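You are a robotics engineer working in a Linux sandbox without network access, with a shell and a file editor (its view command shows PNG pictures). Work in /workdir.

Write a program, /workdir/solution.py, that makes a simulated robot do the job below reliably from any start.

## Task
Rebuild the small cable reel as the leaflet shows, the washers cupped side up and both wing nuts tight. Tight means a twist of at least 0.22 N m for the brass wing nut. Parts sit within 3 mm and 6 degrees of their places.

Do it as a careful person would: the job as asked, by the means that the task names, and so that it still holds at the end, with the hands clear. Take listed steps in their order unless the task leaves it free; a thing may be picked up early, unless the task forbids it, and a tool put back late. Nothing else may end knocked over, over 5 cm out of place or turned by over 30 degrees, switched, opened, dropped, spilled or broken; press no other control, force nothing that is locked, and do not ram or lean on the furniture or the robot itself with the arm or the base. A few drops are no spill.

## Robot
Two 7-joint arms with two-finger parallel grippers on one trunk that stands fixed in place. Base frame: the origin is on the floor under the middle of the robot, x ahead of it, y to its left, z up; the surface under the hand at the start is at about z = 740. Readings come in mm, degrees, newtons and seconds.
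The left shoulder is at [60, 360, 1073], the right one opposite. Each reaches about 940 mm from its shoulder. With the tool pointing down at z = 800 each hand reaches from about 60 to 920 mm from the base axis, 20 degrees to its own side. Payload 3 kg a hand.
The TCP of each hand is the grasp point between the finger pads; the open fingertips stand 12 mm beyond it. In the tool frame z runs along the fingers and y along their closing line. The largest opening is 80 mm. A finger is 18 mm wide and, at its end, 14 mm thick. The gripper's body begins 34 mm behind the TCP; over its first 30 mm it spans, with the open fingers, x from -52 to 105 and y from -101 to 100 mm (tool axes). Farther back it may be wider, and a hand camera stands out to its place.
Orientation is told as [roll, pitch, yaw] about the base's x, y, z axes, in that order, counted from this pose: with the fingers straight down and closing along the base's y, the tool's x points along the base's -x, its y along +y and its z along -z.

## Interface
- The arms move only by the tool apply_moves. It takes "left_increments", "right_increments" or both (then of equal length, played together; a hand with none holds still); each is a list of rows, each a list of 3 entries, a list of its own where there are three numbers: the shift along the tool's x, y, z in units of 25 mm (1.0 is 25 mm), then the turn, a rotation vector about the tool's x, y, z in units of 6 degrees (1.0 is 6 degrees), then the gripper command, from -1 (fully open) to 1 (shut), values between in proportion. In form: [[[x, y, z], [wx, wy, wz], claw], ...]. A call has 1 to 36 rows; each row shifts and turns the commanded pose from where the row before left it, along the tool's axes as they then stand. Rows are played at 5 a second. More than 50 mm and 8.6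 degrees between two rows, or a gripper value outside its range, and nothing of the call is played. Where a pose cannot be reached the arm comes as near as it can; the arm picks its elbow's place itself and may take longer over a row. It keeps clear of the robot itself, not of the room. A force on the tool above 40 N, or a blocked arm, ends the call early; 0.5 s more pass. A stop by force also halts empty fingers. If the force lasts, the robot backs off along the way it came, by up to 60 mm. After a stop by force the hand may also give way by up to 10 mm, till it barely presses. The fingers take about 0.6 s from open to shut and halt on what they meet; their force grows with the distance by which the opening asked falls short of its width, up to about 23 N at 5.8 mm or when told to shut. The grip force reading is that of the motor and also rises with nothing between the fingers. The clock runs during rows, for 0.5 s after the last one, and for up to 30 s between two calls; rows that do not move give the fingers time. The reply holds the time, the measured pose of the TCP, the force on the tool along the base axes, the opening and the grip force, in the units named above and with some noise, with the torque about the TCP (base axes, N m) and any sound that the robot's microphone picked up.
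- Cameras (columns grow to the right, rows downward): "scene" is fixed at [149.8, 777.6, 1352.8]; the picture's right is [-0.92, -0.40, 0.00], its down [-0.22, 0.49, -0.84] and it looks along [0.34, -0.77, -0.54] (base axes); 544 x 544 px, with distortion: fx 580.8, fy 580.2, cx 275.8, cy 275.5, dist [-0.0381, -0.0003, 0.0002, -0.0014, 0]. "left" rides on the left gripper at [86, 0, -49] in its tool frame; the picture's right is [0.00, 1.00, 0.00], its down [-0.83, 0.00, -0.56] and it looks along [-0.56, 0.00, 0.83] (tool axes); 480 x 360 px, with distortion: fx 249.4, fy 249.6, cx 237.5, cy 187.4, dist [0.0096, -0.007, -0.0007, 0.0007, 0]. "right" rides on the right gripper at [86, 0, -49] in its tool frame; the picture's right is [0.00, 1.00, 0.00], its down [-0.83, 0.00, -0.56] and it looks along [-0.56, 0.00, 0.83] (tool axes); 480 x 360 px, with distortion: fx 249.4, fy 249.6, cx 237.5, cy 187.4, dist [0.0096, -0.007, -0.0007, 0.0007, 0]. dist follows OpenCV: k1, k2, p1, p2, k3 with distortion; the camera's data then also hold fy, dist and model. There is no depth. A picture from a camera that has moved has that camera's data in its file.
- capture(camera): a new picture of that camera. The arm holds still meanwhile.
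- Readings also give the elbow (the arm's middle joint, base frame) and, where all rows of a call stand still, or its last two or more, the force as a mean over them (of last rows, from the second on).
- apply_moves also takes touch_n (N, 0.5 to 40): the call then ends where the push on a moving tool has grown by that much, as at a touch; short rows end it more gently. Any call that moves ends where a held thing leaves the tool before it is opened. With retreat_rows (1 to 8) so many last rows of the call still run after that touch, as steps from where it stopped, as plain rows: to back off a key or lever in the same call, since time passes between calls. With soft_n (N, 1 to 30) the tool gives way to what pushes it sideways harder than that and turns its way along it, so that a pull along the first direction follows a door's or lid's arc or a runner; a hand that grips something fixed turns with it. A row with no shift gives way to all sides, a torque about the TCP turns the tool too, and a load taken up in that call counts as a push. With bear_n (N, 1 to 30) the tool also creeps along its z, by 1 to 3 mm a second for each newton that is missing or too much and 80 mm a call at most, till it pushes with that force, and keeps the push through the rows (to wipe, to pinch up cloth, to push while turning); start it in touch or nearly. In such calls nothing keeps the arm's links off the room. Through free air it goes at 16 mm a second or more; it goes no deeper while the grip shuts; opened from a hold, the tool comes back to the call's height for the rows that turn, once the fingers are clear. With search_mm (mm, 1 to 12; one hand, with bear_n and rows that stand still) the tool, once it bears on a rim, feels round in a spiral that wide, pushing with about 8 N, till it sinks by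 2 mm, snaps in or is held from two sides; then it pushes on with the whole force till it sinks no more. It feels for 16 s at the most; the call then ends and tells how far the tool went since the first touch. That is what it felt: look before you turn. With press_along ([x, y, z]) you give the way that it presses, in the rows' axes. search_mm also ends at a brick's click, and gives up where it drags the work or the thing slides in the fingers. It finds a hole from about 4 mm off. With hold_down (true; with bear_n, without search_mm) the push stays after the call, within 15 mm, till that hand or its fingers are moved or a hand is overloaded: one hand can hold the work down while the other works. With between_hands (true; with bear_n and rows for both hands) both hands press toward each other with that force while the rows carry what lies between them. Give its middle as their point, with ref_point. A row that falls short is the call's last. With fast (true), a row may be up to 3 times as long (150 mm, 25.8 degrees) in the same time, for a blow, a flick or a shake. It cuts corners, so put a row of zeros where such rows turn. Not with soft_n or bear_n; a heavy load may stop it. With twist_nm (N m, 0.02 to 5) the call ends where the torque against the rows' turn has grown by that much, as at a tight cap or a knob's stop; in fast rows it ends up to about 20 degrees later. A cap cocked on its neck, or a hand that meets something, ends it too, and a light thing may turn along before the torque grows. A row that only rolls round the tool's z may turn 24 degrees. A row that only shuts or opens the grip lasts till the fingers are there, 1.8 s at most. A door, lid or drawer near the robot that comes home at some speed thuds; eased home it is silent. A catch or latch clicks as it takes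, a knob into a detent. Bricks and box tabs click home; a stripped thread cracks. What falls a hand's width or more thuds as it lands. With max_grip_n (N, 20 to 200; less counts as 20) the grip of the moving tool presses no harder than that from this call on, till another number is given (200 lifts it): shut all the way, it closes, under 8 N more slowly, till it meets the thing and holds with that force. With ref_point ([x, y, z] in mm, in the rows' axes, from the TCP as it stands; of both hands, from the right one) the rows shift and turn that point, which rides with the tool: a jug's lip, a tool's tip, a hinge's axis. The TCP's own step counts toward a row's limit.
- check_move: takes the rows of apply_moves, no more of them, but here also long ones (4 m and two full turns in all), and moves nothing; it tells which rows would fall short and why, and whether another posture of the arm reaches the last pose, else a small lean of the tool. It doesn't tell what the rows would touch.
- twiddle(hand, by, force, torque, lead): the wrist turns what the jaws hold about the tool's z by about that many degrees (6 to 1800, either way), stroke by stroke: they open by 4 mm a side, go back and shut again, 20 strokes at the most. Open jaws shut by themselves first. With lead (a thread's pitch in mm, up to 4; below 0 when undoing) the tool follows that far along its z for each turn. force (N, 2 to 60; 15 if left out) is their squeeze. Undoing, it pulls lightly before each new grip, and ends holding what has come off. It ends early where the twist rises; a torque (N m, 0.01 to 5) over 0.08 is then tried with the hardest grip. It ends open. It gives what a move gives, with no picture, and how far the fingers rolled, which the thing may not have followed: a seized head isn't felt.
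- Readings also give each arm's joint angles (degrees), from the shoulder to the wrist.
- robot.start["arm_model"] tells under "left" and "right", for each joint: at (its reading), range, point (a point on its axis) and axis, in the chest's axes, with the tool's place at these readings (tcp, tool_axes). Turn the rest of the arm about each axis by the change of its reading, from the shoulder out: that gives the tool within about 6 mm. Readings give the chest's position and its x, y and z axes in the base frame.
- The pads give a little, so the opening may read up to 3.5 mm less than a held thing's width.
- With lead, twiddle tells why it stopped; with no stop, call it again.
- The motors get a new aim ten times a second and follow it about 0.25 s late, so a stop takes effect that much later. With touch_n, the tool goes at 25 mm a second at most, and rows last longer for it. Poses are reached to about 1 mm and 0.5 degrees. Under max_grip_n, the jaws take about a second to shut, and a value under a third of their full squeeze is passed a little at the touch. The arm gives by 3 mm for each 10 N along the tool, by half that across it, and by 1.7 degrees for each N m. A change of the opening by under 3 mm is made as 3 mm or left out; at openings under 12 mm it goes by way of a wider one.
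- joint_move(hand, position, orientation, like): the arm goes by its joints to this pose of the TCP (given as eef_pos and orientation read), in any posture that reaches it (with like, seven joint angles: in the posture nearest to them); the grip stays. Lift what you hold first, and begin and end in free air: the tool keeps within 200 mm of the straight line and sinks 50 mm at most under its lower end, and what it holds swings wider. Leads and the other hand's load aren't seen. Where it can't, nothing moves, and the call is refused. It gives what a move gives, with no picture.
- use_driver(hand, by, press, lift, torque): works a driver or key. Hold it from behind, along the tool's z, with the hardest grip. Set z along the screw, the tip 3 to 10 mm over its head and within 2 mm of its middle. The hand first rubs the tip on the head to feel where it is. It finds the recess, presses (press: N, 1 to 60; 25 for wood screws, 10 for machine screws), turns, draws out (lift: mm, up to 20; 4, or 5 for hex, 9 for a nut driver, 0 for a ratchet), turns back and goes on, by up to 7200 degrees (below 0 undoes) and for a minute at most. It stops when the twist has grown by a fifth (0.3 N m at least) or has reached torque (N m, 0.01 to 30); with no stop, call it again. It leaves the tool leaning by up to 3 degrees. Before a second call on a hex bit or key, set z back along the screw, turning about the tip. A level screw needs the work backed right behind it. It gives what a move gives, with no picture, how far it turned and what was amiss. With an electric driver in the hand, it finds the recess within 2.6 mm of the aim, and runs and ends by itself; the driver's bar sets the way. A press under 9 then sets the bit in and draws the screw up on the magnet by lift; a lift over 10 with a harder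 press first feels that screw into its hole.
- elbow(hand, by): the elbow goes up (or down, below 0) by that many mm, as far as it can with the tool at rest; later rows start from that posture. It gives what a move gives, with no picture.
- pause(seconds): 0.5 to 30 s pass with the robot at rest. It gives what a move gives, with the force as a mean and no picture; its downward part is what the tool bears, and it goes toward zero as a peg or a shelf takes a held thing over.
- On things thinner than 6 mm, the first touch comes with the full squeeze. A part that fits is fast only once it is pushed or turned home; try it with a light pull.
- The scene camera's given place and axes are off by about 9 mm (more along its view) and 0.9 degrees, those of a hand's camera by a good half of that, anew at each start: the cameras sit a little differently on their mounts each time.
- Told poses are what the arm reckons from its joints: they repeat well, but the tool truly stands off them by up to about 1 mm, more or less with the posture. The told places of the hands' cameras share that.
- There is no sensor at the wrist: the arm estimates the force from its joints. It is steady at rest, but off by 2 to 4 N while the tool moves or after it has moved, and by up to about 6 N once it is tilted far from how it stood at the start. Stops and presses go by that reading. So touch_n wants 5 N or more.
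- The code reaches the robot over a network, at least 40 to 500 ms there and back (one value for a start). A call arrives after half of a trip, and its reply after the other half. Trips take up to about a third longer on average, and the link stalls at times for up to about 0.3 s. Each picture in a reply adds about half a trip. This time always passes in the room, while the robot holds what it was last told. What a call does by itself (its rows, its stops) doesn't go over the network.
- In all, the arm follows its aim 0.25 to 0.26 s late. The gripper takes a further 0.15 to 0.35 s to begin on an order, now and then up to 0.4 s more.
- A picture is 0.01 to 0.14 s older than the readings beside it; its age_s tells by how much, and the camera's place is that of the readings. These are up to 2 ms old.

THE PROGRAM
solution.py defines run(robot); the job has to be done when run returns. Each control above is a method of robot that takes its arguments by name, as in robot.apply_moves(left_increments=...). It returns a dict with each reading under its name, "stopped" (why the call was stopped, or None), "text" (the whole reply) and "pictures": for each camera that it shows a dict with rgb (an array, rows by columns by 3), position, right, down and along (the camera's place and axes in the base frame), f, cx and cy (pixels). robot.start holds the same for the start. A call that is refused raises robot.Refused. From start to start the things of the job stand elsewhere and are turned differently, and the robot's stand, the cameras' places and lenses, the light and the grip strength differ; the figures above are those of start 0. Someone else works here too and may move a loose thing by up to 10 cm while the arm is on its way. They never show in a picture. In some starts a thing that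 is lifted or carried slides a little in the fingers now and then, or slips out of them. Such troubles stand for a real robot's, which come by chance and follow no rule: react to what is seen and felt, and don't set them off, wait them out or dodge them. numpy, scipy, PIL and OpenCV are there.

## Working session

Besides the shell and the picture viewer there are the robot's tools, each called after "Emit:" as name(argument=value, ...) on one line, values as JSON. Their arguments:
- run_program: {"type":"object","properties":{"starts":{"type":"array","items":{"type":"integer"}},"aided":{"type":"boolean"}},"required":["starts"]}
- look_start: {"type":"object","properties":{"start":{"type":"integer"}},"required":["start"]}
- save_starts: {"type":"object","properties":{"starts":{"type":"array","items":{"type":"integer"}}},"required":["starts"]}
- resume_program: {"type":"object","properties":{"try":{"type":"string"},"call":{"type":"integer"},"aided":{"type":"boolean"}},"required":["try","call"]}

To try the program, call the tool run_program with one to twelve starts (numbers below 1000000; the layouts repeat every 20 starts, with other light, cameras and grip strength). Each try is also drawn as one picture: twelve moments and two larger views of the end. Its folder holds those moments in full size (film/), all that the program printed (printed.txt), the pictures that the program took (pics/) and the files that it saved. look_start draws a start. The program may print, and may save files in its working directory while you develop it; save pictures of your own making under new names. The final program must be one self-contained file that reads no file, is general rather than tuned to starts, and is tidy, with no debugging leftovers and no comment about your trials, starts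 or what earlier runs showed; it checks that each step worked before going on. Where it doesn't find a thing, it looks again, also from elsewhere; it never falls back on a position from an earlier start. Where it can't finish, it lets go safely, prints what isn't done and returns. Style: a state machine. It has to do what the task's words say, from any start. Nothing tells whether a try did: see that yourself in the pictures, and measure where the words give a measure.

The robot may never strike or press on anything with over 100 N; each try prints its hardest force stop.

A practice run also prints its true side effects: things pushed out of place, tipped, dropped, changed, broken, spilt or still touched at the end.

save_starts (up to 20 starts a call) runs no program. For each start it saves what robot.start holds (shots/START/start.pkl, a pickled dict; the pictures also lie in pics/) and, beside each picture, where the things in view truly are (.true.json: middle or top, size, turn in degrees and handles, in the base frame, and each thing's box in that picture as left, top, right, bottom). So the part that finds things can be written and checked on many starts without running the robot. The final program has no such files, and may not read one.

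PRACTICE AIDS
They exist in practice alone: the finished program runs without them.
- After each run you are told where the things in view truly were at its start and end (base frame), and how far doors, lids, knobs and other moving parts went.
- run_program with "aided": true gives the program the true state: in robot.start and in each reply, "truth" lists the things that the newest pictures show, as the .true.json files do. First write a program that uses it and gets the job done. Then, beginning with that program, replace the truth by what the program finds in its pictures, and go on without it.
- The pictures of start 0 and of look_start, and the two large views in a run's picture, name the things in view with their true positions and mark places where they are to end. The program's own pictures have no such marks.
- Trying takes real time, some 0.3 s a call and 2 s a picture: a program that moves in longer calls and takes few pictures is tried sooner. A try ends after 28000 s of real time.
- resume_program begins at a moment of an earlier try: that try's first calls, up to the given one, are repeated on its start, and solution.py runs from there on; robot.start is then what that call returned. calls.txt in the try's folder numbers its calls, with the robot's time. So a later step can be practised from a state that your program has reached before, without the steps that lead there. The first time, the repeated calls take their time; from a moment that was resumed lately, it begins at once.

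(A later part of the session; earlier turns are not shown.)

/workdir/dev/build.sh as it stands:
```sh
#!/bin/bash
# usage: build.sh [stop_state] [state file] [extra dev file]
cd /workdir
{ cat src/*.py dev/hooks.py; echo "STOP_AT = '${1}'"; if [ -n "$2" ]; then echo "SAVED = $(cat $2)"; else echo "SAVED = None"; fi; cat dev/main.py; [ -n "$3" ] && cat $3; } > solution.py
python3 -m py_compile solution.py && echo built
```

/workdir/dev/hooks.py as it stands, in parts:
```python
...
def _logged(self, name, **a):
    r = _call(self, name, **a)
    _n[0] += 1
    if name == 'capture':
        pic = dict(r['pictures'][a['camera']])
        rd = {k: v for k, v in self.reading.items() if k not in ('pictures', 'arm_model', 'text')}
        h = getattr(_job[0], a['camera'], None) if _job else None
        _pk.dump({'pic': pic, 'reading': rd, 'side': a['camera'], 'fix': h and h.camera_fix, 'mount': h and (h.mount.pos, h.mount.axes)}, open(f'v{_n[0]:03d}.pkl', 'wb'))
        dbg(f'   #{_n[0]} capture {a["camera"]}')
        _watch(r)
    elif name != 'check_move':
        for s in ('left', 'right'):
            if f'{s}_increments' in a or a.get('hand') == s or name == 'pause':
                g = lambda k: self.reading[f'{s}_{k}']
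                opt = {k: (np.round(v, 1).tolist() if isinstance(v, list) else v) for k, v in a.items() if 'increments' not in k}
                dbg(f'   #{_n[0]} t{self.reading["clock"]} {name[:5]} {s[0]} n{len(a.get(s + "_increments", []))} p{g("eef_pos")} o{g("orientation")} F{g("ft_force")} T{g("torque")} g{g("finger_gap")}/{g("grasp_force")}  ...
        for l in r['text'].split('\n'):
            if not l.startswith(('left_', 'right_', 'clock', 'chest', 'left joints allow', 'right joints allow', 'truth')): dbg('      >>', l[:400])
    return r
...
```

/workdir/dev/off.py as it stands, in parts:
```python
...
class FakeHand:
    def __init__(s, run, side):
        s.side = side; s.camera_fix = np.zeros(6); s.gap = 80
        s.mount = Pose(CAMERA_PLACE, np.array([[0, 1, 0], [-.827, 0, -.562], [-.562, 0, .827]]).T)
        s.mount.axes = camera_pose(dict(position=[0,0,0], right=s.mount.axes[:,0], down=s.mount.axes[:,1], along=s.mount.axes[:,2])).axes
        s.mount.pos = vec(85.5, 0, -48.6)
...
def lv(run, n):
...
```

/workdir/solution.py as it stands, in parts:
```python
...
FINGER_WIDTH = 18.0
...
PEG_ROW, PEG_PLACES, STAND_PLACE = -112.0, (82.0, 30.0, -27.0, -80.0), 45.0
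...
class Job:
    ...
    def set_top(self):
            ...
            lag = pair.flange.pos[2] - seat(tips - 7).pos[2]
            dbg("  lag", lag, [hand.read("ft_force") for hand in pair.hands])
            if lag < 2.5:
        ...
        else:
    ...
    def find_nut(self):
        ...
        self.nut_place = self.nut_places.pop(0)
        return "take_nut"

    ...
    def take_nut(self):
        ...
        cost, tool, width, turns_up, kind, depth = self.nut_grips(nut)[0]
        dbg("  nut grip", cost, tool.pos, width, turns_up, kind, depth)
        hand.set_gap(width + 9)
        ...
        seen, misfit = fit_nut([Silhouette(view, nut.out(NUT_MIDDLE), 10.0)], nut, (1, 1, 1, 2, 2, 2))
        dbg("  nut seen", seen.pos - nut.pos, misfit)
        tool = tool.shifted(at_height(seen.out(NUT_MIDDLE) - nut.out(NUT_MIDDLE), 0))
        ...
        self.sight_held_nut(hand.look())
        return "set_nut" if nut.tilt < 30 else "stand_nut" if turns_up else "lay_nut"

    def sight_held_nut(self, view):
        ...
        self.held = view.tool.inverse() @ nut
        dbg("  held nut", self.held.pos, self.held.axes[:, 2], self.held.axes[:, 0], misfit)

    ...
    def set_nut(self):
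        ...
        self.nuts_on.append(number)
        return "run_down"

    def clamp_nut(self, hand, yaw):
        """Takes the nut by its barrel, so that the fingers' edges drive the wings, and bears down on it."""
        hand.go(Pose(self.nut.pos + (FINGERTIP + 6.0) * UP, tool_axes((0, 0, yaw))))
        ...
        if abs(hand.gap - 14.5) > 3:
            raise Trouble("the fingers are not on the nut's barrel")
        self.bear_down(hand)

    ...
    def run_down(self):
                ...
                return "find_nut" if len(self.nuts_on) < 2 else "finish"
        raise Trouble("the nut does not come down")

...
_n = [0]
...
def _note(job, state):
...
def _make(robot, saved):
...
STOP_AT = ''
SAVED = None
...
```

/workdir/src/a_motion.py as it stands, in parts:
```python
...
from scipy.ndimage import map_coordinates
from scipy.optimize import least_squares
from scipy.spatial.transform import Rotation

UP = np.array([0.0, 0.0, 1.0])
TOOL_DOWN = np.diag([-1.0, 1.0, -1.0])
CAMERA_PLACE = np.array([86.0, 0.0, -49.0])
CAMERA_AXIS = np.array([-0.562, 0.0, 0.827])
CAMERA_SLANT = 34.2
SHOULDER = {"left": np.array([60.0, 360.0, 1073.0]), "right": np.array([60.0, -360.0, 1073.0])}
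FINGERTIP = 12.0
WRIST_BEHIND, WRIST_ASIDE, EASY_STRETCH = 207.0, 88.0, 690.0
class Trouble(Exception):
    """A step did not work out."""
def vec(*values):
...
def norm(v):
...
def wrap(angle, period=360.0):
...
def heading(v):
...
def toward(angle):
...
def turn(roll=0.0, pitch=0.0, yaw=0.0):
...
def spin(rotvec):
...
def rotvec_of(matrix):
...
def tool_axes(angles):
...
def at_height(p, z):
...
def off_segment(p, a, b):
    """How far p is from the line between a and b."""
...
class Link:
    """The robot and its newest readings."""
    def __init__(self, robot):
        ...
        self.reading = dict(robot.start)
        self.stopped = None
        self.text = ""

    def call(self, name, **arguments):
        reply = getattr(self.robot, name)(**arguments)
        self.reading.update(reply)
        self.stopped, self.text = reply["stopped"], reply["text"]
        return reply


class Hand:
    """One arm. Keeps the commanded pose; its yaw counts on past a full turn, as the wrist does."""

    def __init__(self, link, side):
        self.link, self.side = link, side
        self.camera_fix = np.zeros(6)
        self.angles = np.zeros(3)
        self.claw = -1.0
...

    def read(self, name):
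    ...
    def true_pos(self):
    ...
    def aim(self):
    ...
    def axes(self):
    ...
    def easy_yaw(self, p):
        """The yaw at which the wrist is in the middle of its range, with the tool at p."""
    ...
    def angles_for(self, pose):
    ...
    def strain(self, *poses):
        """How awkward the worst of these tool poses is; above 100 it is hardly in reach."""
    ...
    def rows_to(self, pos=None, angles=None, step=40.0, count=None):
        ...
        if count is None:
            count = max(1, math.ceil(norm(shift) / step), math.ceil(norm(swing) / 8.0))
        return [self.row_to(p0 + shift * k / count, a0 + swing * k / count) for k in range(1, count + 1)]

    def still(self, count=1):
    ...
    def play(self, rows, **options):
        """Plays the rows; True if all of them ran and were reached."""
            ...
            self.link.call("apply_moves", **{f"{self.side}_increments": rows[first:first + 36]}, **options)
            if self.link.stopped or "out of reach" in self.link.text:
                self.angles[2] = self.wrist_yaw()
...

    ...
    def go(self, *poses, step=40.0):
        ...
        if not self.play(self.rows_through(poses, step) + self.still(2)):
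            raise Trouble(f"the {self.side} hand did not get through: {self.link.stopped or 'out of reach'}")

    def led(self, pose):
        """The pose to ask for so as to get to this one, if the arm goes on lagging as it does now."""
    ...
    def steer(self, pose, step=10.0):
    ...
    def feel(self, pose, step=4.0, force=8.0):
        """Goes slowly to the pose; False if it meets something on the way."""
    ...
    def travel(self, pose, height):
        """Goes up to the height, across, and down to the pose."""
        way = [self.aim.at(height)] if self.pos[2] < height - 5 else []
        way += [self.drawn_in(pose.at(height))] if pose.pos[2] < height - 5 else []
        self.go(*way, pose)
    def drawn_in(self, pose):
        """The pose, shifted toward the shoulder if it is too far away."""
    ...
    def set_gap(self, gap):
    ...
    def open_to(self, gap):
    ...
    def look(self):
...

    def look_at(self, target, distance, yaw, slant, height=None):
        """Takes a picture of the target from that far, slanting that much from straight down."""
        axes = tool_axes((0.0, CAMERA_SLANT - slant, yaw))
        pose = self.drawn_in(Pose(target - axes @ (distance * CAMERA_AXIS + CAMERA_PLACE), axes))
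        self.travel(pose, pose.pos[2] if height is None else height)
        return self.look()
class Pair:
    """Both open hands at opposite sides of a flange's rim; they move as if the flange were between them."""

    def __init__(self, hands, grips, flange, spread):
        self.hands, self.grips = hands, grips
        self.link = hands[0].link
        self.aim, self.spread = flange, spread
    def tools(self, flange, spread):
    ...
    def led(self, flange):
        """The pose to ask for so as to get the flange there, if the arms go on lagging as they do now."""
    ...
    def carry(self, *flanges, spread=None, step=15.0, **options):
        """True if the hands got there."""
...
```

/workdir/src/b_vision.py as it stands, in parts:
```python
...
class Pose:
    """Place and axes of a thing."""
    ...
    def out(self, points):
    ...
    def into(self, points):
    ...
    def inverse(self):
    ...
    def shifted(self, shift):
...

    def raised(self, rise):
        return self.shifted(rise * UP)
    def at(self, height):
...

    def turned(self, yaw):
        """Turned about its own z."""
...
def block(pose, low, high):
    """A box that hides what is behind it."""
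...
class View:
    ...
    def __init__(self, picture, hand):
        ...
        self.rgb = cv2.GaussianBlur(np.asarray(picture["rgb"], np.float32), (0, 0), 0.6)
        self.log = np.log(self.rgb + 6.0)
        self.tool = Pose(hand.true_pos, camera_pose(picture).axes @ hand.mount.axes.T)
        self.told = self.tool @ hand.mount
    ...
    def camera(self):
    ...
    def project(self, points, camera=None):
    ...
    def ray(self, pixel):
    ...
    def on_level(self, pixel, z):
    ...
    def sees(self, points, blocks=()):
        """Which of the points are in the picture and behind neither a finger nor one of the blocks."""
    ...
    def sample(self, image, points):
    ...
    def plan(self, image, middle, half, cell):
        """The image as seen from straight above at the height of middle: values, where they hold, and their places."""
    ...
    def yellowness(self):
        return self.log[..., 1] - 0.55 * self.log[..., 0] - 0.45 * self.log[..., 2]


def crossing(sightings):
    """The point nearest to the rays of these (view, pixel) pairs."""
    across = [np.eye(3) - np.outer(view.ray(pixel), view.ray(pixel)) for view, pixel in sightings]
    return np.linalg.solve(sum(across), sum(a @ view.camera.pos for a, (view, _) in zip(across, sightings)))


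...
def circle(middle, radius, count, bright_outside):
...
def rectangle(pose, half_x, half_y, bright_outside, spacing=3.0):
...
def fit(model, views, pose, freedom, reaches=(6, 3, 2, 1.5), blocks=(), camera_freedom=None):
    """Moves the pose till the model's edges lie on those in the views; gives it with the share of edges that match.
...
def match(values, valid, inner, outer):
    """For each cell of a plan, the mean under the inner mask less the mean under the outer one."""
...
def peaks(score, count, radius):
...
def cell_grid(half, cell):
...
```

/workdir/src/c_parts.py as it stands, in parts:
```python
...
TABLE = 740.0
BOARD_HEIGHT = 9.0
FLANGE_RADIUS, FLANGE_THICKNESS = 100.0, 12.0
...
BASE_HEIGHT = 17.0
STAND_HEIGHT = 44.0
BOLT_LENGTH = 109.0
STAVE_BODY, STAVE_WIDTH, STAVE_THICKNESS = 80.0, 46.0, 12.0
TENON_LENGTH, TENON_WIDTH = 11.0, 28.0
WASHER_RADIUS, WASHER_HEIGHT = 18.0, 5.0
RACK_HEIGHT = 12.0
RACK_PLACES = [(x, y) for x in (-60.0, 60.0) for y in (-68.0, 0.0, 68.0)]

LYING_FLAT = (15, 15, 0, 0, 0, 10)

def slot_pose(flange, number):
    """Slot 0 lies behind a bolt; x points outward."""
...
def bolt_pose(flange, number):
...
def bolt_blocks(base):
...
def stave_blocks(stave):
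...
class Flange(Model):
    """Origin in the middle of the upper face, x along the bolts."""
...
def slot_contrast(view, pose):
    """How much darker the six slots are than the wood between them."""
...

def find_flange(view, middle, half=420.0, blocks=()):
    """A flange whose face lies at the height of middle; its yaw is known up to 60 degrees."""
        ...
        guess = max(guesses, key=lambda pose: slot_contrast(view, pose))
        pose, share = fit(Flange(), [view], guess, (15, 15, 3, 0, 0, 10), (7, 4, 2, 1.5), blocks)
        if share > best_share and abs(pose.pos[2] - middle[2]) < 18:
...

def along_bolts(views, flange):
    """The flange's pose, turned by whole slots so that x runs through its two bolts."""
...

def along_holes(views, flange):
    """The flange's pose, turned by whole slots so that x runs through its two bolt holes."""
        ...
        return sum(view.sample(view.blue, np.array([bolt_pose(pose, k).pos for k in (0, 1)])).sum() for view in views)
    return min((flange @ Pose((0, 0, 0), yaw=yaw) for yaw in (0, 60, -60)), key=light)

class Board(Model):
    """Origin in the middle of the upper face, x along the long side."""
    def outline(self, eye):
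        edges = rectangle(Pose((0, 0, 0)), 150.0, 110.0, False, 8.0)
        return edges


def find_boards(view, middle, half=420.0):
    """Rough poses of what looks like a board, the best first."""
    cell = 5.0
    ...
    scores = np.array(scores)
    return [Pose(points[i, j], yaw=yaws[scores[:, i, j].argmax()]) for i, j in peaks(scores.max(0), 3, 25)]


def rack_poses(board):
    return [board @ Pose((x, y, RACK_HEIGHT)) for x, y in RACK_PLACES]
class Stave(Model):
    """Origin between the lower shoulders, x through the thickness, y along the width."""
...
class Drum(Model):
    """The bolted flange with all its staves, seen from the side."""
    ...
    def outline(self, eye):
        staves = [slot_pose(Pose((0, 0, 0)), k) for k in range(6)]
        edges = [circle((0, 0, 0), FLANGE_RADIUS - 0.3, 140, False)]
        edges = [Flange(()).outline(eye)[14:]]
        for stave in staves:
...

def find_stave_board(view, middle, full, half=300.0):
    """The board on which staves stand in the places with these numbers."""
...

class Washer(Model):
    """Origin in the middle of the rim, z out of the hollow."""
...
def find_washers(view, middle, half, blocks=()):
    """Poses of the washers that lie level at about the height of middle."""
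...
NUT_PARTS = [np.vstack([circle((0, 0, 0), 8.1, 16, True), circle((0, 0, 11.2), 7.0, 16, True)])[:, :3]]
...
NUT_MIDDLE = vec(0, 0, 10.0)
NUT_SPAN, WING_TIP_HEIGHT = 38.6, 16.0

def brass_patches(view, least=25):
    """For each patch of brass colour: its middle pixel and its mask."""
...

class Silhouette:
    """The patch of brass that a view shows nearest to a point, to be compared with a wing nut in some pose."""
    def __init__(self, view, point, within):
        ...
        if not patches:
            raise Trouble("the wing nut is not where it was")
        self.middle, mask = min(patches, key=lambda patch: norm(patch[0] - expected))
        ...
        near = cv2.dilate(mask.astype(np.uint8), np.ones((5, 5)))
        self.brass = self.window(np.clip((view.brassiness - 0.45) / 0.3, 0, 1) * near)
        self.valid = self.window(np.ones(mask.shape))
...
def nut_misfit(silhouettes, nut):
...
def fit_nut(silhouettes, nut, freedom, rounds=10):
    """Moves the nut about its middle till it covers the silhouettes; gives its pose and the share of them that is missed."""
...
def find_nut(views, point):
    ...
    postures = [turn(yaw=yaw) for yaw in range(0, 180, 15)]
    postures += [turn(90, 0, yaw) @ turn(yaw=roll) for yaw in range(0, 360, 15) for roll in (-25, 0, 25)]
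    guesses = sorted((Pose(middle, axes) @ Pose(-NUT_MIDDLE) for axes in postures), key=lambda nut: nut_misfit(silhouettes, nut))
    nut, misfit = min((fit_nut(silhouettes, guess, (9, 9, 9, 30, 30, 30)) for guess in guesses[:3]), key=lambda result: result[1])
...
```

```bash
cd /workdir && cp -r src src_v1 && python3 - <<'E'
import re
def sub(path, a, b, n=1):
    s=open(path).read(); assert s.count(a)>=1, (path,a); open(path,'w').write(s.replace(a,b) if n==0 else s.replace(a,b,n))
A='src/a_motion.py'
sub(A,'from scipy.optimize import least_squares\n','')
sub(A,'''        reply = getattr(self.robot, name)(**arguments)
        self.reading.update(reply)
        self.stopped, self.text = reply["stopped"], reply["text"]
        return reply
''','''        try:
            reply = getattr(self.robot, name)(**arguments)
        except self.robot.Refused as refusal:
            reply = {"stopped": f"refused: {refusal}", "text": ""}
        self.reading.update(reply)
        self.stopped = reply["stopped"] or ("out of reach" if "out of reach" in reply["text"] else None)
        return reply
''')
sub(A,'''        self.stopped = None
        self.text = ""
''','''        self.stopped = None
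''')
sub(A,'if self.link.stopped or "out of reach" in self.link.text:','if self.link.stopped:',0)
sub(A,"{self.link.stopped or 'out of reach'}","{self.link.stopped}")
sub(A,'math.ceil(norm(swing) / 8.0))','math.ceil((abs(swing[0]) + norm(swing[1:])) / 8.3))')
sub(A,'''        self.camera_fix = np.zeros(6)
''','''        self.camera_fix, self.colour_cast = np.zeros(6), np.zeros(3, np.float32)
''')
sub(A,'''    def raised(self''','''    def raised(self''') if False else None
B='src/b_vision.py'
sub(B,'''        self.log = np.log(self.rgb + 6.0)
''','''        self.log = np.log(self.rgb + 6.0) - hand.colour_cast
''')
sub(B,'''    def turned(self, yaw):''','''    def backed(self, distance):
        """Drawn back along its own z."""
        return self.shifted(-distance * self.axes[:, 2])

    def turned(self, yaw):''')
sub(B,'''        return self.log[..., 1] - 0.55 * self.log[..., 0] - 0.45 * self.log[..., 2]
''','''        return self.log[..., 1] - 0.55 * self.log[..., 0] - 0.45 * self.log[..., 2]

    @property
    def brown(self):
        """1 where the picture shows dark wood, as of the staves and the table."""
        smooth = cv2.GaussianBlur(np.dstack([self.greyness, self.yellowness]), (0, 0), 1.5)
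        return ((smooth[..., 0] < -0.2) & (smooth[..., 1] < 0.005)).astype(np.float32)
''')
C='src/c_parts.py'
sub(C,'def find_flange(view, middle, half=420.0, blocks=()):','def find_flange(view, middle, half=420.0, slots=range(6)):')
sub(C,'fit(Flange(), [view], guess, (15, 15, 3, 0, 0, 10), (7, 4, 2, 1.5), blocks)','fit(Flange(slots), [view], guess, (15, 15, 3, 0, 0, 10), (7, 4, 2, 1.5))')
sub(C,'''        edges = rectangle(Pose((0, 0, 0)), 150.0, 110.0, False, 8.0)
        return edges
''','''        return rectangle(Pose((0, 0, 0)), 150.0, 110.0, False, 8.0)
''')
sub(C,'''        edges = [circle((0, 0, 0), FLANGE_RADIUS - 0.3, 140, False)]
''','')
s=open(C).read()
i=s.index('def find_stave_board'); j=s.index('class Washer')
s=s[:i]+'''def is_taken(view, place):
    """Whether a stave stands in this slot: it hides the wood beside the slot, and what lies behind its shoulders."""
    brown = view.brown
    patches = [[(x, side * y, z) for x in (-3, 0, 3) for y in (18, 20)] for side in (-1, 1) for z in (0, STAVE_BODY)]
    return all(view.sample(brown, place.out(patch)).mean() > 0.5 for patch in patches)


'''+s[j:]
s=s.replace('''    return [Pose(points[i, j], yaw=yaws[scores[:, i, j].argmax()]) for i, j in peaks(scores.max(0), 3, 25)]
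''','''    for i, j in peaks(scores.max(0), 3, 25):
        board, share = fit(Board(), [view], Pose(points[i, j], yaw=yaws[scores[:, i, j].argmax()]), LYING_FLAT, (8, 4, 2, 1.5))
        dbg("  board", board.pos, board.yaw, share)
        if share > 0.5:
            yield board
''').replace('"""Rough poses of what looks like a board, the best first."""','"""Poses of the boards whose faces lie at the height of middle, the plainest first."""')
open(C,'w').write(s)
E
cat > dev/c4.py <<'E'
exec(open('/workdir/dev/off.py').read())
import re
def dbg(*a): pass
for s in (0,2,4,5,6,7):
    run=f'025_start{s}'; L=open(f'/workdir/runs/{run}/log.txt').read()
    n=int(re.search(r'#(\d+) capture left\n(?:   NEW.*\n)*rack',L).group(1))
    m=int(re.search(r'#(\d+) capture left\n(?:   NEW.*\n)*base',L).group(1))
    v=lv(run,m); b=re.search(r'\nbase \[([^\]]*)\] (\S+)',L); base=Pose([float(x) for x in b.group(1).split()],yaw=float(b.group(2)))
    pts=base.out([82*toward(a) for a in range(0,360,10)])
    c=np.array([np.median(v.sample(v.log[...,k],pts[v.sees(pts)])) for k in range(3)]); v.hand.colour_cast=(c-c.mean()).astype(np.float32)
    v=lv(run,n); b=re.search(r'\nrack \[([^\]]*)\] (\S+)',L); rack=Pose([float(x) for x in b.group(1).split()],yaw=float(b.group(2)))
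    bs=list(find_boards(v,vec(550,300,749),300))
    P=np.vstack([p.out([(0,y,80) for y in (-19,19)]+[(0,y,0) for y in (-19,19)]) for p in rack_poses(rack)])
    Q=np.vstack([p.out([(-12,y,0) for y in (-19,19)]) for p in rack_poses(rack)])
    sm=lambda im:cv2.GaussianBlur(im,(0,0),1.5)
    print(s,v.hand.colour_cast,[(b.pos-rack.pos).round(1) for b in bs],[int(is_taken(v,p)) for p in rack_poses(rack)],'stave y',np.percentile(v.sample(sm(v.yellowness),P),[0,50,100]).round(3)*100,'grey',np.percentile(v.sample(sm(v.greyness),P),[0,100]),'bar y',np.percentile(v.sample(sm(v.yellowness),Q),[25,75]).round(3)*100)
E
sed -i 's/s.side = side; s.camera_fix = np.zeros(6); s.gap = 80/s.side = side; s.camera_fix = np.zeros(6); s.gap = 80; s.colour_cast = np.zeros(3, np.float32)/; s/if d.get(.fix.) is not None: h.camera_fix = d\[.fix.\].copy(); h.mount = Pose(\*d\[.mount.\])/&\n    if d.get("cast") is not None: h.colour_cast = d["cast"]/' dev/off.py
sed -i "s/'fix': h and h.camera_fix,/'fix': h and h.camera_fix, 'cast': h and h.colour_cast,/" dev/hooks.py
python3 dev/c4.py
```

```text
0 [ 0.05  0.01 -0.05] [array([-0.1, -0. ,  0.1]), array([-125.6,  -10.7,    0.1])] [1, 1, 1, 1, 1, 1] stave y [-4.5 -3.  -1.6] grey [-0.41 -0.25] bar y [-2.3  4.1]
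2 [ 0.09  0.02 -0.11] [array([ 0.1, -0. ,  0.4]), array([-127.7,  -15.7,    0.4])] [1, 1, 1, 1, 1, 1] stave y [-4.6 -2.6 -1. ] grey [-0.43 -0.27] bar y [2.5 3.8]
4 [ 0.07  0.02 -0.08] [array([ 0.1,  0. , -0.2])] [1, 1, 1, 1, 1, 1] stave y [-3.7 -2.5 -0.8] grey [-0.46 -0.31] bar y [2.6 3.9]
5 [ 0.08  0.   -0.09] [array([ 0. , -0. ,  0.2]), array([-131. ,   15. ,    0.2])] [1, 1, 1, 1, 1, 1] stave y [-4.8 -3.2 -2.4] grey [-0.39 -0.25] bar y [0.9 3.2]
6 [ 0.11  0.02 -0.13] [array([ 0. ,  0. , -0.1]), array([-130. ,    4.3,   -0.1])] [1, 1, 1, 1, 1, 1] stave y [-5.9 -4.  -2.2] grey [-0.53 -0.29] bar y [2.4 3.2]
7 [ 0.06  0.01 -0.07] [array([-0.3, -0. ,  0.6]), array([-128.6,   24.1,    0.6])] [1, 1, 1, 1, 1, 1] stave y [-4.5 -3.2 -0.4] grey [-0.48 -0.29] bar y [-1.9  3.2]
```

```bash
cd /workdir && python3 - <<'E'
def sub(path, a, b, n=1):
    s=open(path).read(); assert s.count(a)>=1, (path,a); open(path,'w').write(s.replace(a,b) if n==0 else s.replace(a,b,n))
B='src/b_vision.py'; C='src/c_parts.py'
sub(B,'(smooth[..., 0] < -0.2) & (smooth[..., 1] < 0.005)','(smooth[..., 0] < -0.16) & (smooth[..., 1] < 0.006)')
s=open(C).read()
i=s.index('def find_boards'); j=s.index('def rack_poses')
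s=s[:i]+'''def find_board(view, middle, half):
    """A board whose face lies at the height of middle."""
    cell = 5.0
    values, valid, points = view.plan(view.yellowness, middle, half, cell)
    values = np.clip((values - np.median(values[valid])) / 0.05, 0.0, 1.0).astype(np.float32) * valid
    values = cv2.morphologyEx(cv2.medianBlur(values, 3), cv2.MORPH_CLOSE, np.ones((11, 11)))
    x, y = cell_grid(215.0, cell)
    yaws = np.arange(-90.0, 90.0, 4.0)
    scores = []
    for yaw in yaws:
        c, s, _ = toward(yaw)
        outside = np.maximum(np.abs(c * x + s * y) - 150.0, np.abs(c * y - s * x) - 110.0)
        scores.append(match(values, valid, outside < -2, (outside > 2) & (outside < 24)))
    scores = np.array(scores)
    for i, j in peaks(scores.max(0), 2, 35):
        board, share = fit(Board(), [view], Pose(points[i, j], yaw=yaws[scores[:, i, j].argmax()]), LYING_FLAT, (8, 4, 2, 1.5))
        dbg("  board", board.pos, board.yaw, share)
        if share > 0.55:
            return board
    return None


'''+s[j:]
i=s.index('def brass_patches'); j=s.index('class Silhouette')
s=s[:i]+'''def brass_patches(view, least):
    """For each patch of brass colour with at least so many pixels: its middle pixel and its mask."""
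    brassiness = view.brassiness
    mask = (brassiness > 0.53) & (view.log[..., 0] > view.log[..., 1]) & (view.rgb[..., 1] > 25)
    mask = cv2.morphologyEx(mask.astype(np.uint8), cv2.MORPH_CLOSE, np.ones((5, 5)))
    count, labels, stats, middles = cv2.connectedComponentsWithStats(mask)
    patches = [(middles[k], labels == k) for k in range(1, count) if stats[k, cv2.CC_STAT_AREA] >= least]
    return [(middle, mask) for middle, mask in patches if np.percentile(brassiness[mask], 90) > 0.68]


'''+s[j:]
s=s.replace('np.clip((view.brassiness - 0.45) / 0.3, 0, 1)','np.clip((view.brassiness - 0.39) / 0.28, 0, 1)')
s=s.replace('''    postures += [turn(90, 0, yaw) @ turn(yaw=roll) for yaw in range(0, 360, 15) for roll in (-25, 0, 25)]
''','''    postures += [turn(tilt, 0, yaw) @ turn(yaw=roll) for yaw in range(0, 360, 15) for tilt, roll in ((90, -25), (90, 0), (90, 25), (120, 0))]
''')
s=s.replace('''LYING_FLAT = ''','''PEG_ROW, PEG_PLACES, PEG_HEIGHT = -112.0, (82.0, 30.0, -27.0, -80.0), 15.0
STAND_PLACE, STAND_RADIUS = 45.0, 42.5

LYING_FLAT = ''',1).replace('''for y in (-68.0, 0.0, 68.0)]

PEG''','''for y in (-68.0, 0.0, 68.0)]
PEG''')
s+='''

# ---------------------------------------------------------------- room for the hand

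def lattice(xs, ys, zs):
    return np.array(list(itertools.product(xs, ys, zs)), float)


def slab(pose, half_x, half_y, height=0.0):
    return pose.out(lattice((-half_x, half_x), (-half_y, half_y), (height,)))


def disc(middle, radius):
    return circle(middle, radius, 24, True)[:, :3]


HAND_BODY = np.vstack([lattice(np.linspace(-30, 30, 7), np.linspace(-100, 100, 21), (-34, -64, -94)),
                       lattice(np.linspace(-50, 105, 16), (-24, -12, 0, 12, 24), (-34, -64))]
                      + [disc((0, 0, z), 55.0) for z in (-125, -165, -205)])
FINGER = np.vstack([lattice(np.linspace(-9, 9, 7), np.linspace(0, 14, 6), (FINGERTIP, 1.0)),
                    lattice(np.linspace(-12, 12, 7), (0, 7, 14, 21, 28), (-10, -22))])


class Relief:
    """How high the things on the table stand, on a grid of one millimetre."""
    CORNER, SIZE = vec(100, -750), (1000, 1500)

    def __init__(self, solids):
        self.fine = np.full(self.SIZE, TABLE, np.float32)
        for points in sorted(solids, key=lambda points: points[:, 2].max()):
            cv2.fillConvexPoly(self.fine, cv2.convexHull(self.cells(points)[:, ::-1].copy()), float(points[:, 2].max()))
        self.coarse = cv2.dilate(self.fine, cv2.getStructuringElement(cv2.MORPH_ELLIPSE, (17, 17)))

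    def cells(self, points):
        return np.clip(np.round(points[..., :2] - self.CORNER), 0, np.subtract(self.SIZE, 1)).astype(np.int32)

    def above(self, points, heights=None):
        """How far the lowest of the points, along their last axis but one, is above what lies under it."""
        cells = self.cells(points)
        return (points[..., 2] - (self.fine if heights is None else heights)[cells[..., 0], cells[..., 1]]).min(-1)

    def room(self, tool, *gaps):
        """How far the hand could sink from this pose, with its fingers that far apart."""
        fingers = np.vstack([(FINGER + (0, gap / 2, 0)) * (1, side, 1) for gap in gaps for side in (-1, 1)])
        return float(min(self.above(tool.out(fingers)), self.above(tool.out(HAND_BODY), self.coarse) - 4.0))
'''
open(C,'w').write(s)
E
cat > src/d_job.py <<'E'


# ---------------------------------------------------------------- the job

BASE_FACE = TABLE + BASE_HEIGHT
BOARD_FACE = TABLE + BOARD_HEIGHT
LOOSE_FACE = TABLE + STAND_HEIGHT + FLANGE_THICKNESS
REEL_HEIGHT = STAVE_BODY + FLANGE_THICKNESS
STAVE_LIFT = BOLT_LENGTH + TENON_LENGTH + 18.0
CLEAR_HEIGHT = BASE_FACE + BOLT_LENGTH + 45.0
TOP_TRAVEL = BASE_FACE + BOLT_LENGTH + FLANGE_THICKNESS + 20.0
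NUT_SEAT = BOLT_LENGTH - 15.0
RIM_REACH = math.sqrt(FLANGE_RADIUS ** 2 - 40.0 ** 2)
PRESS_DEPTH, LEAST_PRESS = 7.0, 15.0
PITCH, FIRM_TWIST = 1.25, 0.40
CAMERA_FREEDOM = (6, 6, 6, 1, 1, 1)
REST = {"left": Pose((420, 340, 1030), TOOL_DOWN), "right": Pose((420, -330, 1030), TOOL_DOWN)}
LOOKOUTS = {"left": [(550, 170), (600, 0), (550, 330), (720, 150), (420, 50)],
            "right": [(550, -270), (700, -270), (430, -300), (550, -100)]}
RACK_LOOKOUTS = [(550, 300), (700, 280), (430, 280), (550, 420), (550, 170)]
SEARCH = [np.zeros(3)] + [radius * toward(angle) for radius, step in ((0.9, 90), (1.7, 45)) for angle in range(0, 360, step)]


def between(a, b):
    return Pose((a.pos + b.pos) / 2, yaw=a.yaw + wrap(b.yaw - a.yaw) / 2)


def rim_grip(direction, lean, sink):
    """The pose, on a flange, of an open hand whose fingers lie against the rim and reach that far under it."""
    axes = tool_axes((0, -lean, direction + 180))
    return Pose(RIM_REACH * toward(direction) - FLANGE_THICKNESS * UP - axes @ (-FINGER_WIDTH / 2, 0, FINGERTIP - sink), axes)


class Job:
    """The state machine: each state is a method that gives the name of the next one."""

    def __init__(self, robot):
        self.link = Link(robot)
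        self.left, self.right = Hand(self.link, "left"), Hand(self.link, "right")
        self.base = self.top = self.rack = self.tray = self.stand = self.pair = None
        self.stock, self.filled, self.top_on = [], [], False
        self.washers_on, self.nuts_on, self.nuts_tight = [], [], []
        self.held = self.errand = None
        self.width = 0.0

    # ------------------------------------------------------------ shared means

    def lookouts(self, hand, first=None):
        for x, y in ([] if first is None else [first[:2]]) + LOOKOUTS[hand.side]:
            yield hand.look_at(vec(x, y, TABLE), 436, 0, 20)

    def rest(self, hand):
        hand.travel(REST[hand.side], CLEAR_HEIGHT + 60)

    def relief(self, *others):
        solids = [disc(self.base.pos, FLANGE_RADIUS + 1), *others]
        solids += [disc(self.reel.pos if self.top_on else self.top.pos, FLANGE_RADIUS + 1)]
        solids += [disc(self.bolt_tip(k), 5.0) for k in (0, 1)]
        solids += [disc(self.bolt_tip(k) - 12 * UP, WASHER_RADIUS + 1) for k in self.washers_on]
        solids += [disc(self.bolt_tip(k) + 13 * UP, NUT_SPAN / 2 + 1) for k in self.nuts_on]
        staves = [slot_pose(self.base, k) for k in self.filled if not self.top_on] + [rack_poses(self.rack)[k] for k in self.stock]
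        solids += [slab(stave, 7.5, 24.5, STAVE_BODY + TENON_LENGTH) for stave in staves]
        solids += [slab(self.rack, 151, 111)] + [slab(self.rack @ Pose((x, 0, 0)), 18, 103, RACK_HEIGHT) for x in (-60, 60)]
        if self.tray:
            solids += [slab(self.tray, 151.5, 111.5), disc(self.stand_top, STAND_RADIUS + 1.5)]
            solids += [disc(self.tray.out((PEG_ROW, y, PEG_HEIGHT)), 7.0) for y in PEG_PLACES]
        return Relief(solids)

    @property
    def reel(self):
        """Where the top flange belongs."""
        return self.base.raised(REEL_HEIGHT)

    @property
    def stand_top(self):
        return self.tray.out((STAND_PLACE, 0, STAND_HEIGHT - BOARD_HEIGHT))

    def bolt_tip(self, number):
        return bolt_pose(self.base, number).pos + BOLT_LENGTH * UP

    def grip(self, hand, thing, width, errand):
        """Shuts the fingers on the thing; errand is the state that is to carry it on."""
        hand.open_to(0)
        if not width - 5.0 < hand.gap < width + 2.5:
            raise Trouble(f"the fingers are {hand.gap:.0f} mm apart, not {width:.0f} mm")
        self.held, self.width, self.errand = hand.tool.inverse() @ thing, width, errand

    def release(self, hand, extra=10.0):
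        hand.open_to(self.width + extra)
        self.held = None

    def back_off(self, hand):
        """Lifts the hand clear; unless it still carries something, it opens first."""
        hand.play(hand.still(3))
        if self.held is None or hand.gap < 3.0:
            self.held = None
            hand.open_to(hand.gap + 14.0)
        hand.go(hand.aim.at(max(hand.pos[2], CLEAR_HEIGHT + 70.0)), step=15)

    def slip_over(self, hand, pose_at, above, below, spread=1.0):
        """Lowers the held thing from the one height to the other; where it meets an edge, tries beside that place."""
        for offset in SEARCH:
            hand.steer(pose_at(above).shifted(spread * offset))
            hand.feel(pose_at(below).shifted(spread * offset), 1.5, 5.0)
            dbg("  off", hand.true_pos - pose_at(below).pos)
            if hand.gap < 3.0:
                raise Trouble("the part has left the fingers")
            if hand.true_pos[2] < pose_at(below).pos[2] + 2.0:
                return
            hand.go(hand.aim.at(pose_at(above).pos[2]))
        raise Trouble("the part does not slip into its place")

    def locate_reel(self, hand):
        """Finds the reel anew; gives a view of it from straight above."""
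        rise = REEL_HEIGHT if self.top_on else 0.0
        slots = [k for k in range(6) if self.top_on or k not in self.filled]
        for distance in (330, 330, 440, 330):
            face = self.base.raised(rise)
            view = hand.look_at(face.pos, distance - rise / 2, hand.bearing(face.pos), 4, CLEAR_HEIGHT + 70)
            seen = find_flange(view, face, 260.0, slots)
            dbg("  reel located", seen and (seen.pos - face.pos, wrap(seen.yaw - face.yaw)))
            if seen:
                self.base = seen.at(self.base.pos[2])
                if norm(self.base.pos[:2] - face.pos[:2]) < 25.0:
                    return view
        raise Trouble("the reel is not to be seen")

    # ------------------------------------------------------------ first look

    def calibrate(self, hand, flange, first_view, stations):
        """Corrects the place and the colours of the hand's camera, from several views of a flange."""
        bearing = hand.bearing(flange.pos)
        views = [first_view] + [hand.look_at(flange.pos, distance, bearing + yaw, slant) for yaw, slant, distance in stations]
        flange, share = fit(Flange(), views, flange, (20, 20, 10, 0, 0, 10), (14, 10, 6, 3, 2, 1.5), camera_freedom=CAMERA_FREEDOM)
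        if share < 0.55:
            hand.camera_fix = np.zeros(6)
            raise Trouble(f"the views of the {hand.side} camera do not agree")
        ring = disc(flange.pos, 82.0)
        grey = np.array([np.median([views[-1].sample(views[-1].log[..., c], ring)]) for c in range(3)], np.float32)
        hand.colour_cast = hand.colour_cast + grey - grey.mean()
        return flange, views

    def locate_top(self):
        """The loose flange, on its stand or off it, and the view that shows it."""
        for view in self.lookouts(self.right, self.top and self.top.pos):
            for height in (LOOSE_FACE, BOARD_FACE + FLANGE_THICKNESS):
                top = find_flange(view, Pose((600, -250, height)), 420.0)
                if top and not has_bolts(view, top):
                    return top, view
        raise Trouble("the loose flange is not to be seen")

    def find_top(self):
        top, view = self.locate_top()
        top, views = self.calibrate(self.right, top, view, ((-30, 15, 240), (30, 42, 260), (140, 22, 230)))
        top = along_holes(views[1:], top)
        self.top, share = fit(Flange(holes=True), views, top, (20, 20, 10, 0, 0, 10), (2, 1.5), camera_freedom=CAMERA_FREEDOM)
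        dbg("top", self.top.pos, self.top.yaw, share, self.right.camera_fix, self.right.colour_cast)
        self.stand = self.top
        self.rest(self.right)
        return "find_base"

    def find_base(self):
        for view in self.lookouts(self.left):
            base = find_flange(view, Pose((600, 50, BASE_FACE)), 420.0)
            if base and norm(base.pos - self.top.pos) > 150.0:
                break
        else:
            raise Trouble("the bolted flange is not to be seen")
        base, views = self.calibrate(self.left, base, view, ((-140, 22, 260), (-20, 42, 290), (30, 15, 270)))
        base = along_bolts(views[1:], base)
        self.base, share = fit(Flange(), views, base, (20, 20, 10, 0, 0, 10), (2, 1.5), bolt_blocks(base), CAMERA_FREEDOM)
        dbg("base", self.base.pos, self.base.yaw, share, self.left.camera_fix)
        return "find_rack"
E
cat > src/e_staves.py <<'E'

    # ------------------------------------------------------------ staves

    def find_rack(self):
        for x, y in ([self.rack.pos[:2]] if self.rack else []) + RACK_LOOKOUTS:
            middle = vec(x, y, self.base.pos[2] - BASE_HEIGHT + BOARD_HEIGHT)
            view = self.left.look_at(middle, 400, 0, 20)
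            rack = find_board(view, middle, 300.0)
            if rack and rack.pos[1] > self.base.pos[1]:
                self.rack = rack
                self.stock = [k for k, place in enumerate(rack_poses(rack)) if is_taken(view, place)]
                dbg("rack", self.rack.pos, self.rack.yaw, self.stock, self.filled)
                return "take_stave" if len(self.stock) + len(self.filled) >= 6 else "find_stave"
        raise Trouble("the stave board is not to be seen")

    def check_staves(self):
        self.back_off(self.left)
        view = self.locate_reel(self.left)
        if self.held:
            return self.errand
        self.filled = [k for k in range(6) if is_taken(view, slot_pose(self.base, k))]
        dbg("  filled", self.filled)
        return "take_top" if len(self.filled) == 6 else "find_rack"

    @property
    def next_slot(self):
        return slot_pose(self.base, min(set(range(6)) - set(self.filled)))

    def reel_blocks(self):
        return bolt_blocks(self.base) + [b for k in self.filled for b in stave_blocks(slot_pose(self.base, k))]

    def plan_stave(self, stave):
        """The stave's pose, turned as suits best, and the tool's pose on it."""
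        plans = []
        for yaw, bother in ((180, 0), (0, 12)):
            for pitch in (0, -8, 8, -15, 15):
                place = (0, 0, STAVE_BODY + 15.0) if pitch else (4.5, 0, STAVE_BODY)
                grip = Pose(place, tool_axes((0, pitch, yaw)))
                for turned in (stave, stave.turned(180)):
                    ends = [end @ grip for end in (turned, self.next_slot)]
                    cost = bother + 1.5 * abs(pitch) + sum(self.left.strain(end, end.raised(STAVE_LIFT)) for end in ends)
                    plans.append((cost + 0.03 * abs(wrap((turned @ grip).yaw - 180)), turned, grip))
        return min(plans, key=lambda plan: plan[0])[1:]

    def take_stave(self):
        hand, places = self.left, rack_poses(self.rack)
        number = min(self.stock, key=lambda k: norm(places[k].pos - self.base.pos))
        stave, grip = self.plan_stave(places[number])
        width = TENON_WIDTH if grip.pos[2] > STAVE_BODY + 5 else STAVE_WIDTH
        hand.set_gap(width + 9)
        hand.travel((stave @ grip).raised(50), CLEAR_HEIGHT)
        others = [b for k in self.stock if k != number for b in stave_blocks(places[k])]
        seen, share = fit(Stave(True), [hand.look()], stave, (3, 3, 0.7, 0, 0, 0.5), (8, 4, 2, 1.5), others)
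        dbg("  stave seen", stave.into(seen.pos), round(wrap(seen.yaw - stave.yaw), 2), round(share, 2))
        if share < 0.45:
            raise Trouble("the stave is not where it was")
        hand.steer((seen @ grip).raised(26))
        if not hand.feel(seen @ grip, 5.0):
            raise Trouble("the fingers met something beside the stave")
        self.grip(hand, seen, width, "set_stave")
        self.stock.remove(number)
        hand.go(hand.aim.raised(16), step=8)
        return "set_stave"

    def sight_base(self, view):
        model = Flange([k for k in range(6) if k not in self.filled])
        base, share = fit(model, [view], self.base, (6, 6, 0.5, 0, 0, 4), (5, 3, 2, 1.5), self.reel_blocks() + stave_blocks(view.tool @ self.held))
        dbg("  base seen", base.pos - self.base.pos, round(base.yaw - self.base.yaw, 2), round(share, 2))
        if share < 0.5:
            raise Trouble("the reel is not where it was")
        self.base = base

    def sight_held_stave(self, view):
        stave, share = fit(Stave(False), [view], view.tool @ self.held, (0.5, 0.5, 4, 0.2, 0.3, 0.2), (8, 4, 2, 1.5), self.reel_blocks())
        held = view.tool.inverse() @ stave
        dbg("  held seen", self.held.into(held.pos), rotvec_of(self.held.axes.T @ held.axes), round(share, 2))
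        if share > 0.3:
            self.held = held

    def set_stave(self):
        hand, number = self.left, min(set(range(6)) - set(self.filled))

        def seat(rise):
            return self.next_slot.raised(rise) @ self.held.inverse()

        hand.travel(seat(STAVE_LIFT), seat(STAVE_LIFT).pos[2])
        for rise in (TENON_LENGTH + 14, TENON_LENGTH + 7):
            view = hand.look()
            self.sight_base(view)
            self.sight_held_stave(view)
            hand.go(seat(0).at(hand.pos[2]), seat(rise), step=25)
        self.slip_over(hand, seat, TENON_LENGTH + 3.0, 3.0)
        hand.feel(seat(-3.0), 1.5, 8.0)
        dbg("  short", hand.true_pos[2] - seat(0).pos[2])
        self.release(hand, 8.0)
        hand.go(hand.aim.raised(60), step=20)
        seen, share = fit(Stave(True), [hand.look()], self.next_slot, (2, 2, 3, 2, 2, 3), (4, 2, 1.5))
        dbg("  placed seen", self.next_slot.into(seen.pos), rotvec_of(self.next_slot.axes.T @ seen.axes), round(share, 2))
        if share < 0.4 or norm(seen.pos - self.next_slot.pos) > 4.0:
            raise Trouble("the stave does not stand in its slot")
        self.filled.append(number)
        return "take_stave" if self.stock and len(self.filled) < 6 else "check_staves"

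    def find_stave(self):
        if self.stock:
            return "take_stave"
        raise Trouble("a stave is missing")
E
cat > src/f_top.py <<'E'

    # ------------------------------------------------------------ top flange

    def plan_top(self):
        """The hands' poses on the flange, and by how much it is turned against the bolted one."""
        def cost(hand, grip, seat):
            ends = [self.top @ grip, seat @ grip]
            lifted = [end.raised(TOP_TRAVEL - flange.pos[2]) for end, flange in zip(ends, (self.top, seat))]
            outline = ends[0].out([(105, 25, -40), (105, -25, -40), (35, 100, -40), (35, -100, -40), (35, 60, -40), (35, -60, -40)])
            crowding = max(0.0, 92.0 - np.linalg.norm(outline[:, :2] - self.base.pos[:2], axis=1).min())
            swing = hand.angles_for(ends[1])[2] - hand.angles_for(ends[0])[2]
            wound = abs(swing - wrap(seat.yaw - self.top.yaw)) > 90
            return hand.strain(*ends, *lifted) + 6.0 * crowding + 1000.0 * wound

        def nearness(grips, flange):
            wrists = [(flange @ grip).out((0, 0, -WRIST_BEHIND))[:2] for grip in grips]
            return min(off_segment(wrists[0], SHOULDER["right"][:2], wrists[1]), off_segment(wrists[1], SHOULDER["left"][:2], wrists[0]))

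        sink = 5.0 if self.top.pos[2] > LOOSE_FACE - 15.0 else -2.0
        plans = []
        for half_turn, direction in itertools.product((0, 180), range(0, 360, 5)):
            seat = self.reel.turned(half_turn)
            if not all(10 <= (flange.yaw + direction) % 360 <= 170 for flange in (self.top, seat)):
                continue
            choices = []
            for hand, side in ((self.left, 0), (self.right, 180)):
                grips = {lean: rim_grip(direction + side, lean, sink) for lean in (0, 8, 16, 24)}
                choices.append([(cost(hand, grip, seat) + abs(lean - 8), grip) for lean, grip in grips.items()])
            for (left_cost, left), (right_cost, right) in itertools.product(*choices):
                near = min(nearness((left, right), flange) for flange in (self.top, seat))
                plans.append((left_cost + right_cost + 1.5 * max(0.0, 230.0 - near), (left, right), half_turn))
        best = min(plans, key=lambda plan: plan[0])
        dbg("  top plan", best[0], best[2], [heading((self.top @ g).pos - self.top.pos) for g in best[1]], [180 - g.tilt for g in best[1]])
        return best[1:]

    def sight_top(self, view, guess, freedom):
        top, share = fit(Flange(holes=True), [view], guess, freedom, (5, 3, 2, 1.5))
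        dbg("  top seen", top.pos - guess.pos, rotvec_of(top.axes @ guess.axes.T), round(share, 2))
        if share < 0.5:
            raise Trouble("the top flange is not where it should be")
        return top

    def take_top(self):
        hands = (self.left, self.right)
        grips, half_turn = self.plan_top()
        pair = Pair(hands, grips, self.top.at(TOP_TRAVEL + 20), 12.0, half_turn)
        for hand, tool in zip(hands, pair.tools(pair.aim, pair.spread)):
            hand.set_gap(80)
            hand.travel(tool, tool.pos[2] + 30)
        self.top = between(*[self.sight_top(hand.look(), self.top, (6, 6, 1, 0, 0, 4)) for hand in hands])
        self.pair = pair
        pair.go(self.top.at(pair.aim.pos[2]), self.top.raised(25), step=25)
        pair.go(pair.led(self.top), step=5, touch_n=8)
        pair.go(pair.led(self.top), spread=1.0, step=4)
        pair.go(pair.led(self.top), spread=-5.0, step=2)
        pair.go(pair.aim.raised(15), step=5)
        dbg("  squeeze", pair.squeeze)
        if pair.squeeze < 2.0:
            raise Trouble("the flange is not between the hands")
        return "set_top"

    def set_top(self):
        pair = self.pair

        def seat(rise):
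            return self.reel.raised(rise).turned(pair.half_turn)

        tips = BOLT_LENGTH - STAVE_BODY
        pair.go(pair.aim.at(TOP_TRAVEL), seat(0).at(TOP_TRAVEL), seat(tips + 8))
        dbg("  squeeze", pair.squeeze)
        if pair.squeeze < 2.0:
            raise Trouble("the flange has left the hands")
        hidden = [block(pair.flange, (-100, -100, -13), (100, 100, 1))]
        sightings = [fit(Drum(), [hand.look()], self.base, (6, 6, 2, 0, 0, 4), (8, 5, 3, 2, 1.5), hidden) for hand in pair.hands]
        dbg("  base seen", [(base.pos - self.base.pos, round(base.yaw - self.base.yaw, 2), round(share, 2)) for base, share in sightings])
        if min(share for _, share in sightings) < 0.4:
            raise Trouble("the reel is not where it was")
        self.base = between(*[base for base, _ in sightings]).at(self.base.pos[2])
        for offset in SEARCH:
            for rise in (tips + 4, tips + 3):
                pair.go(pair.led(seat(rise).shifted(offset)), step=4)
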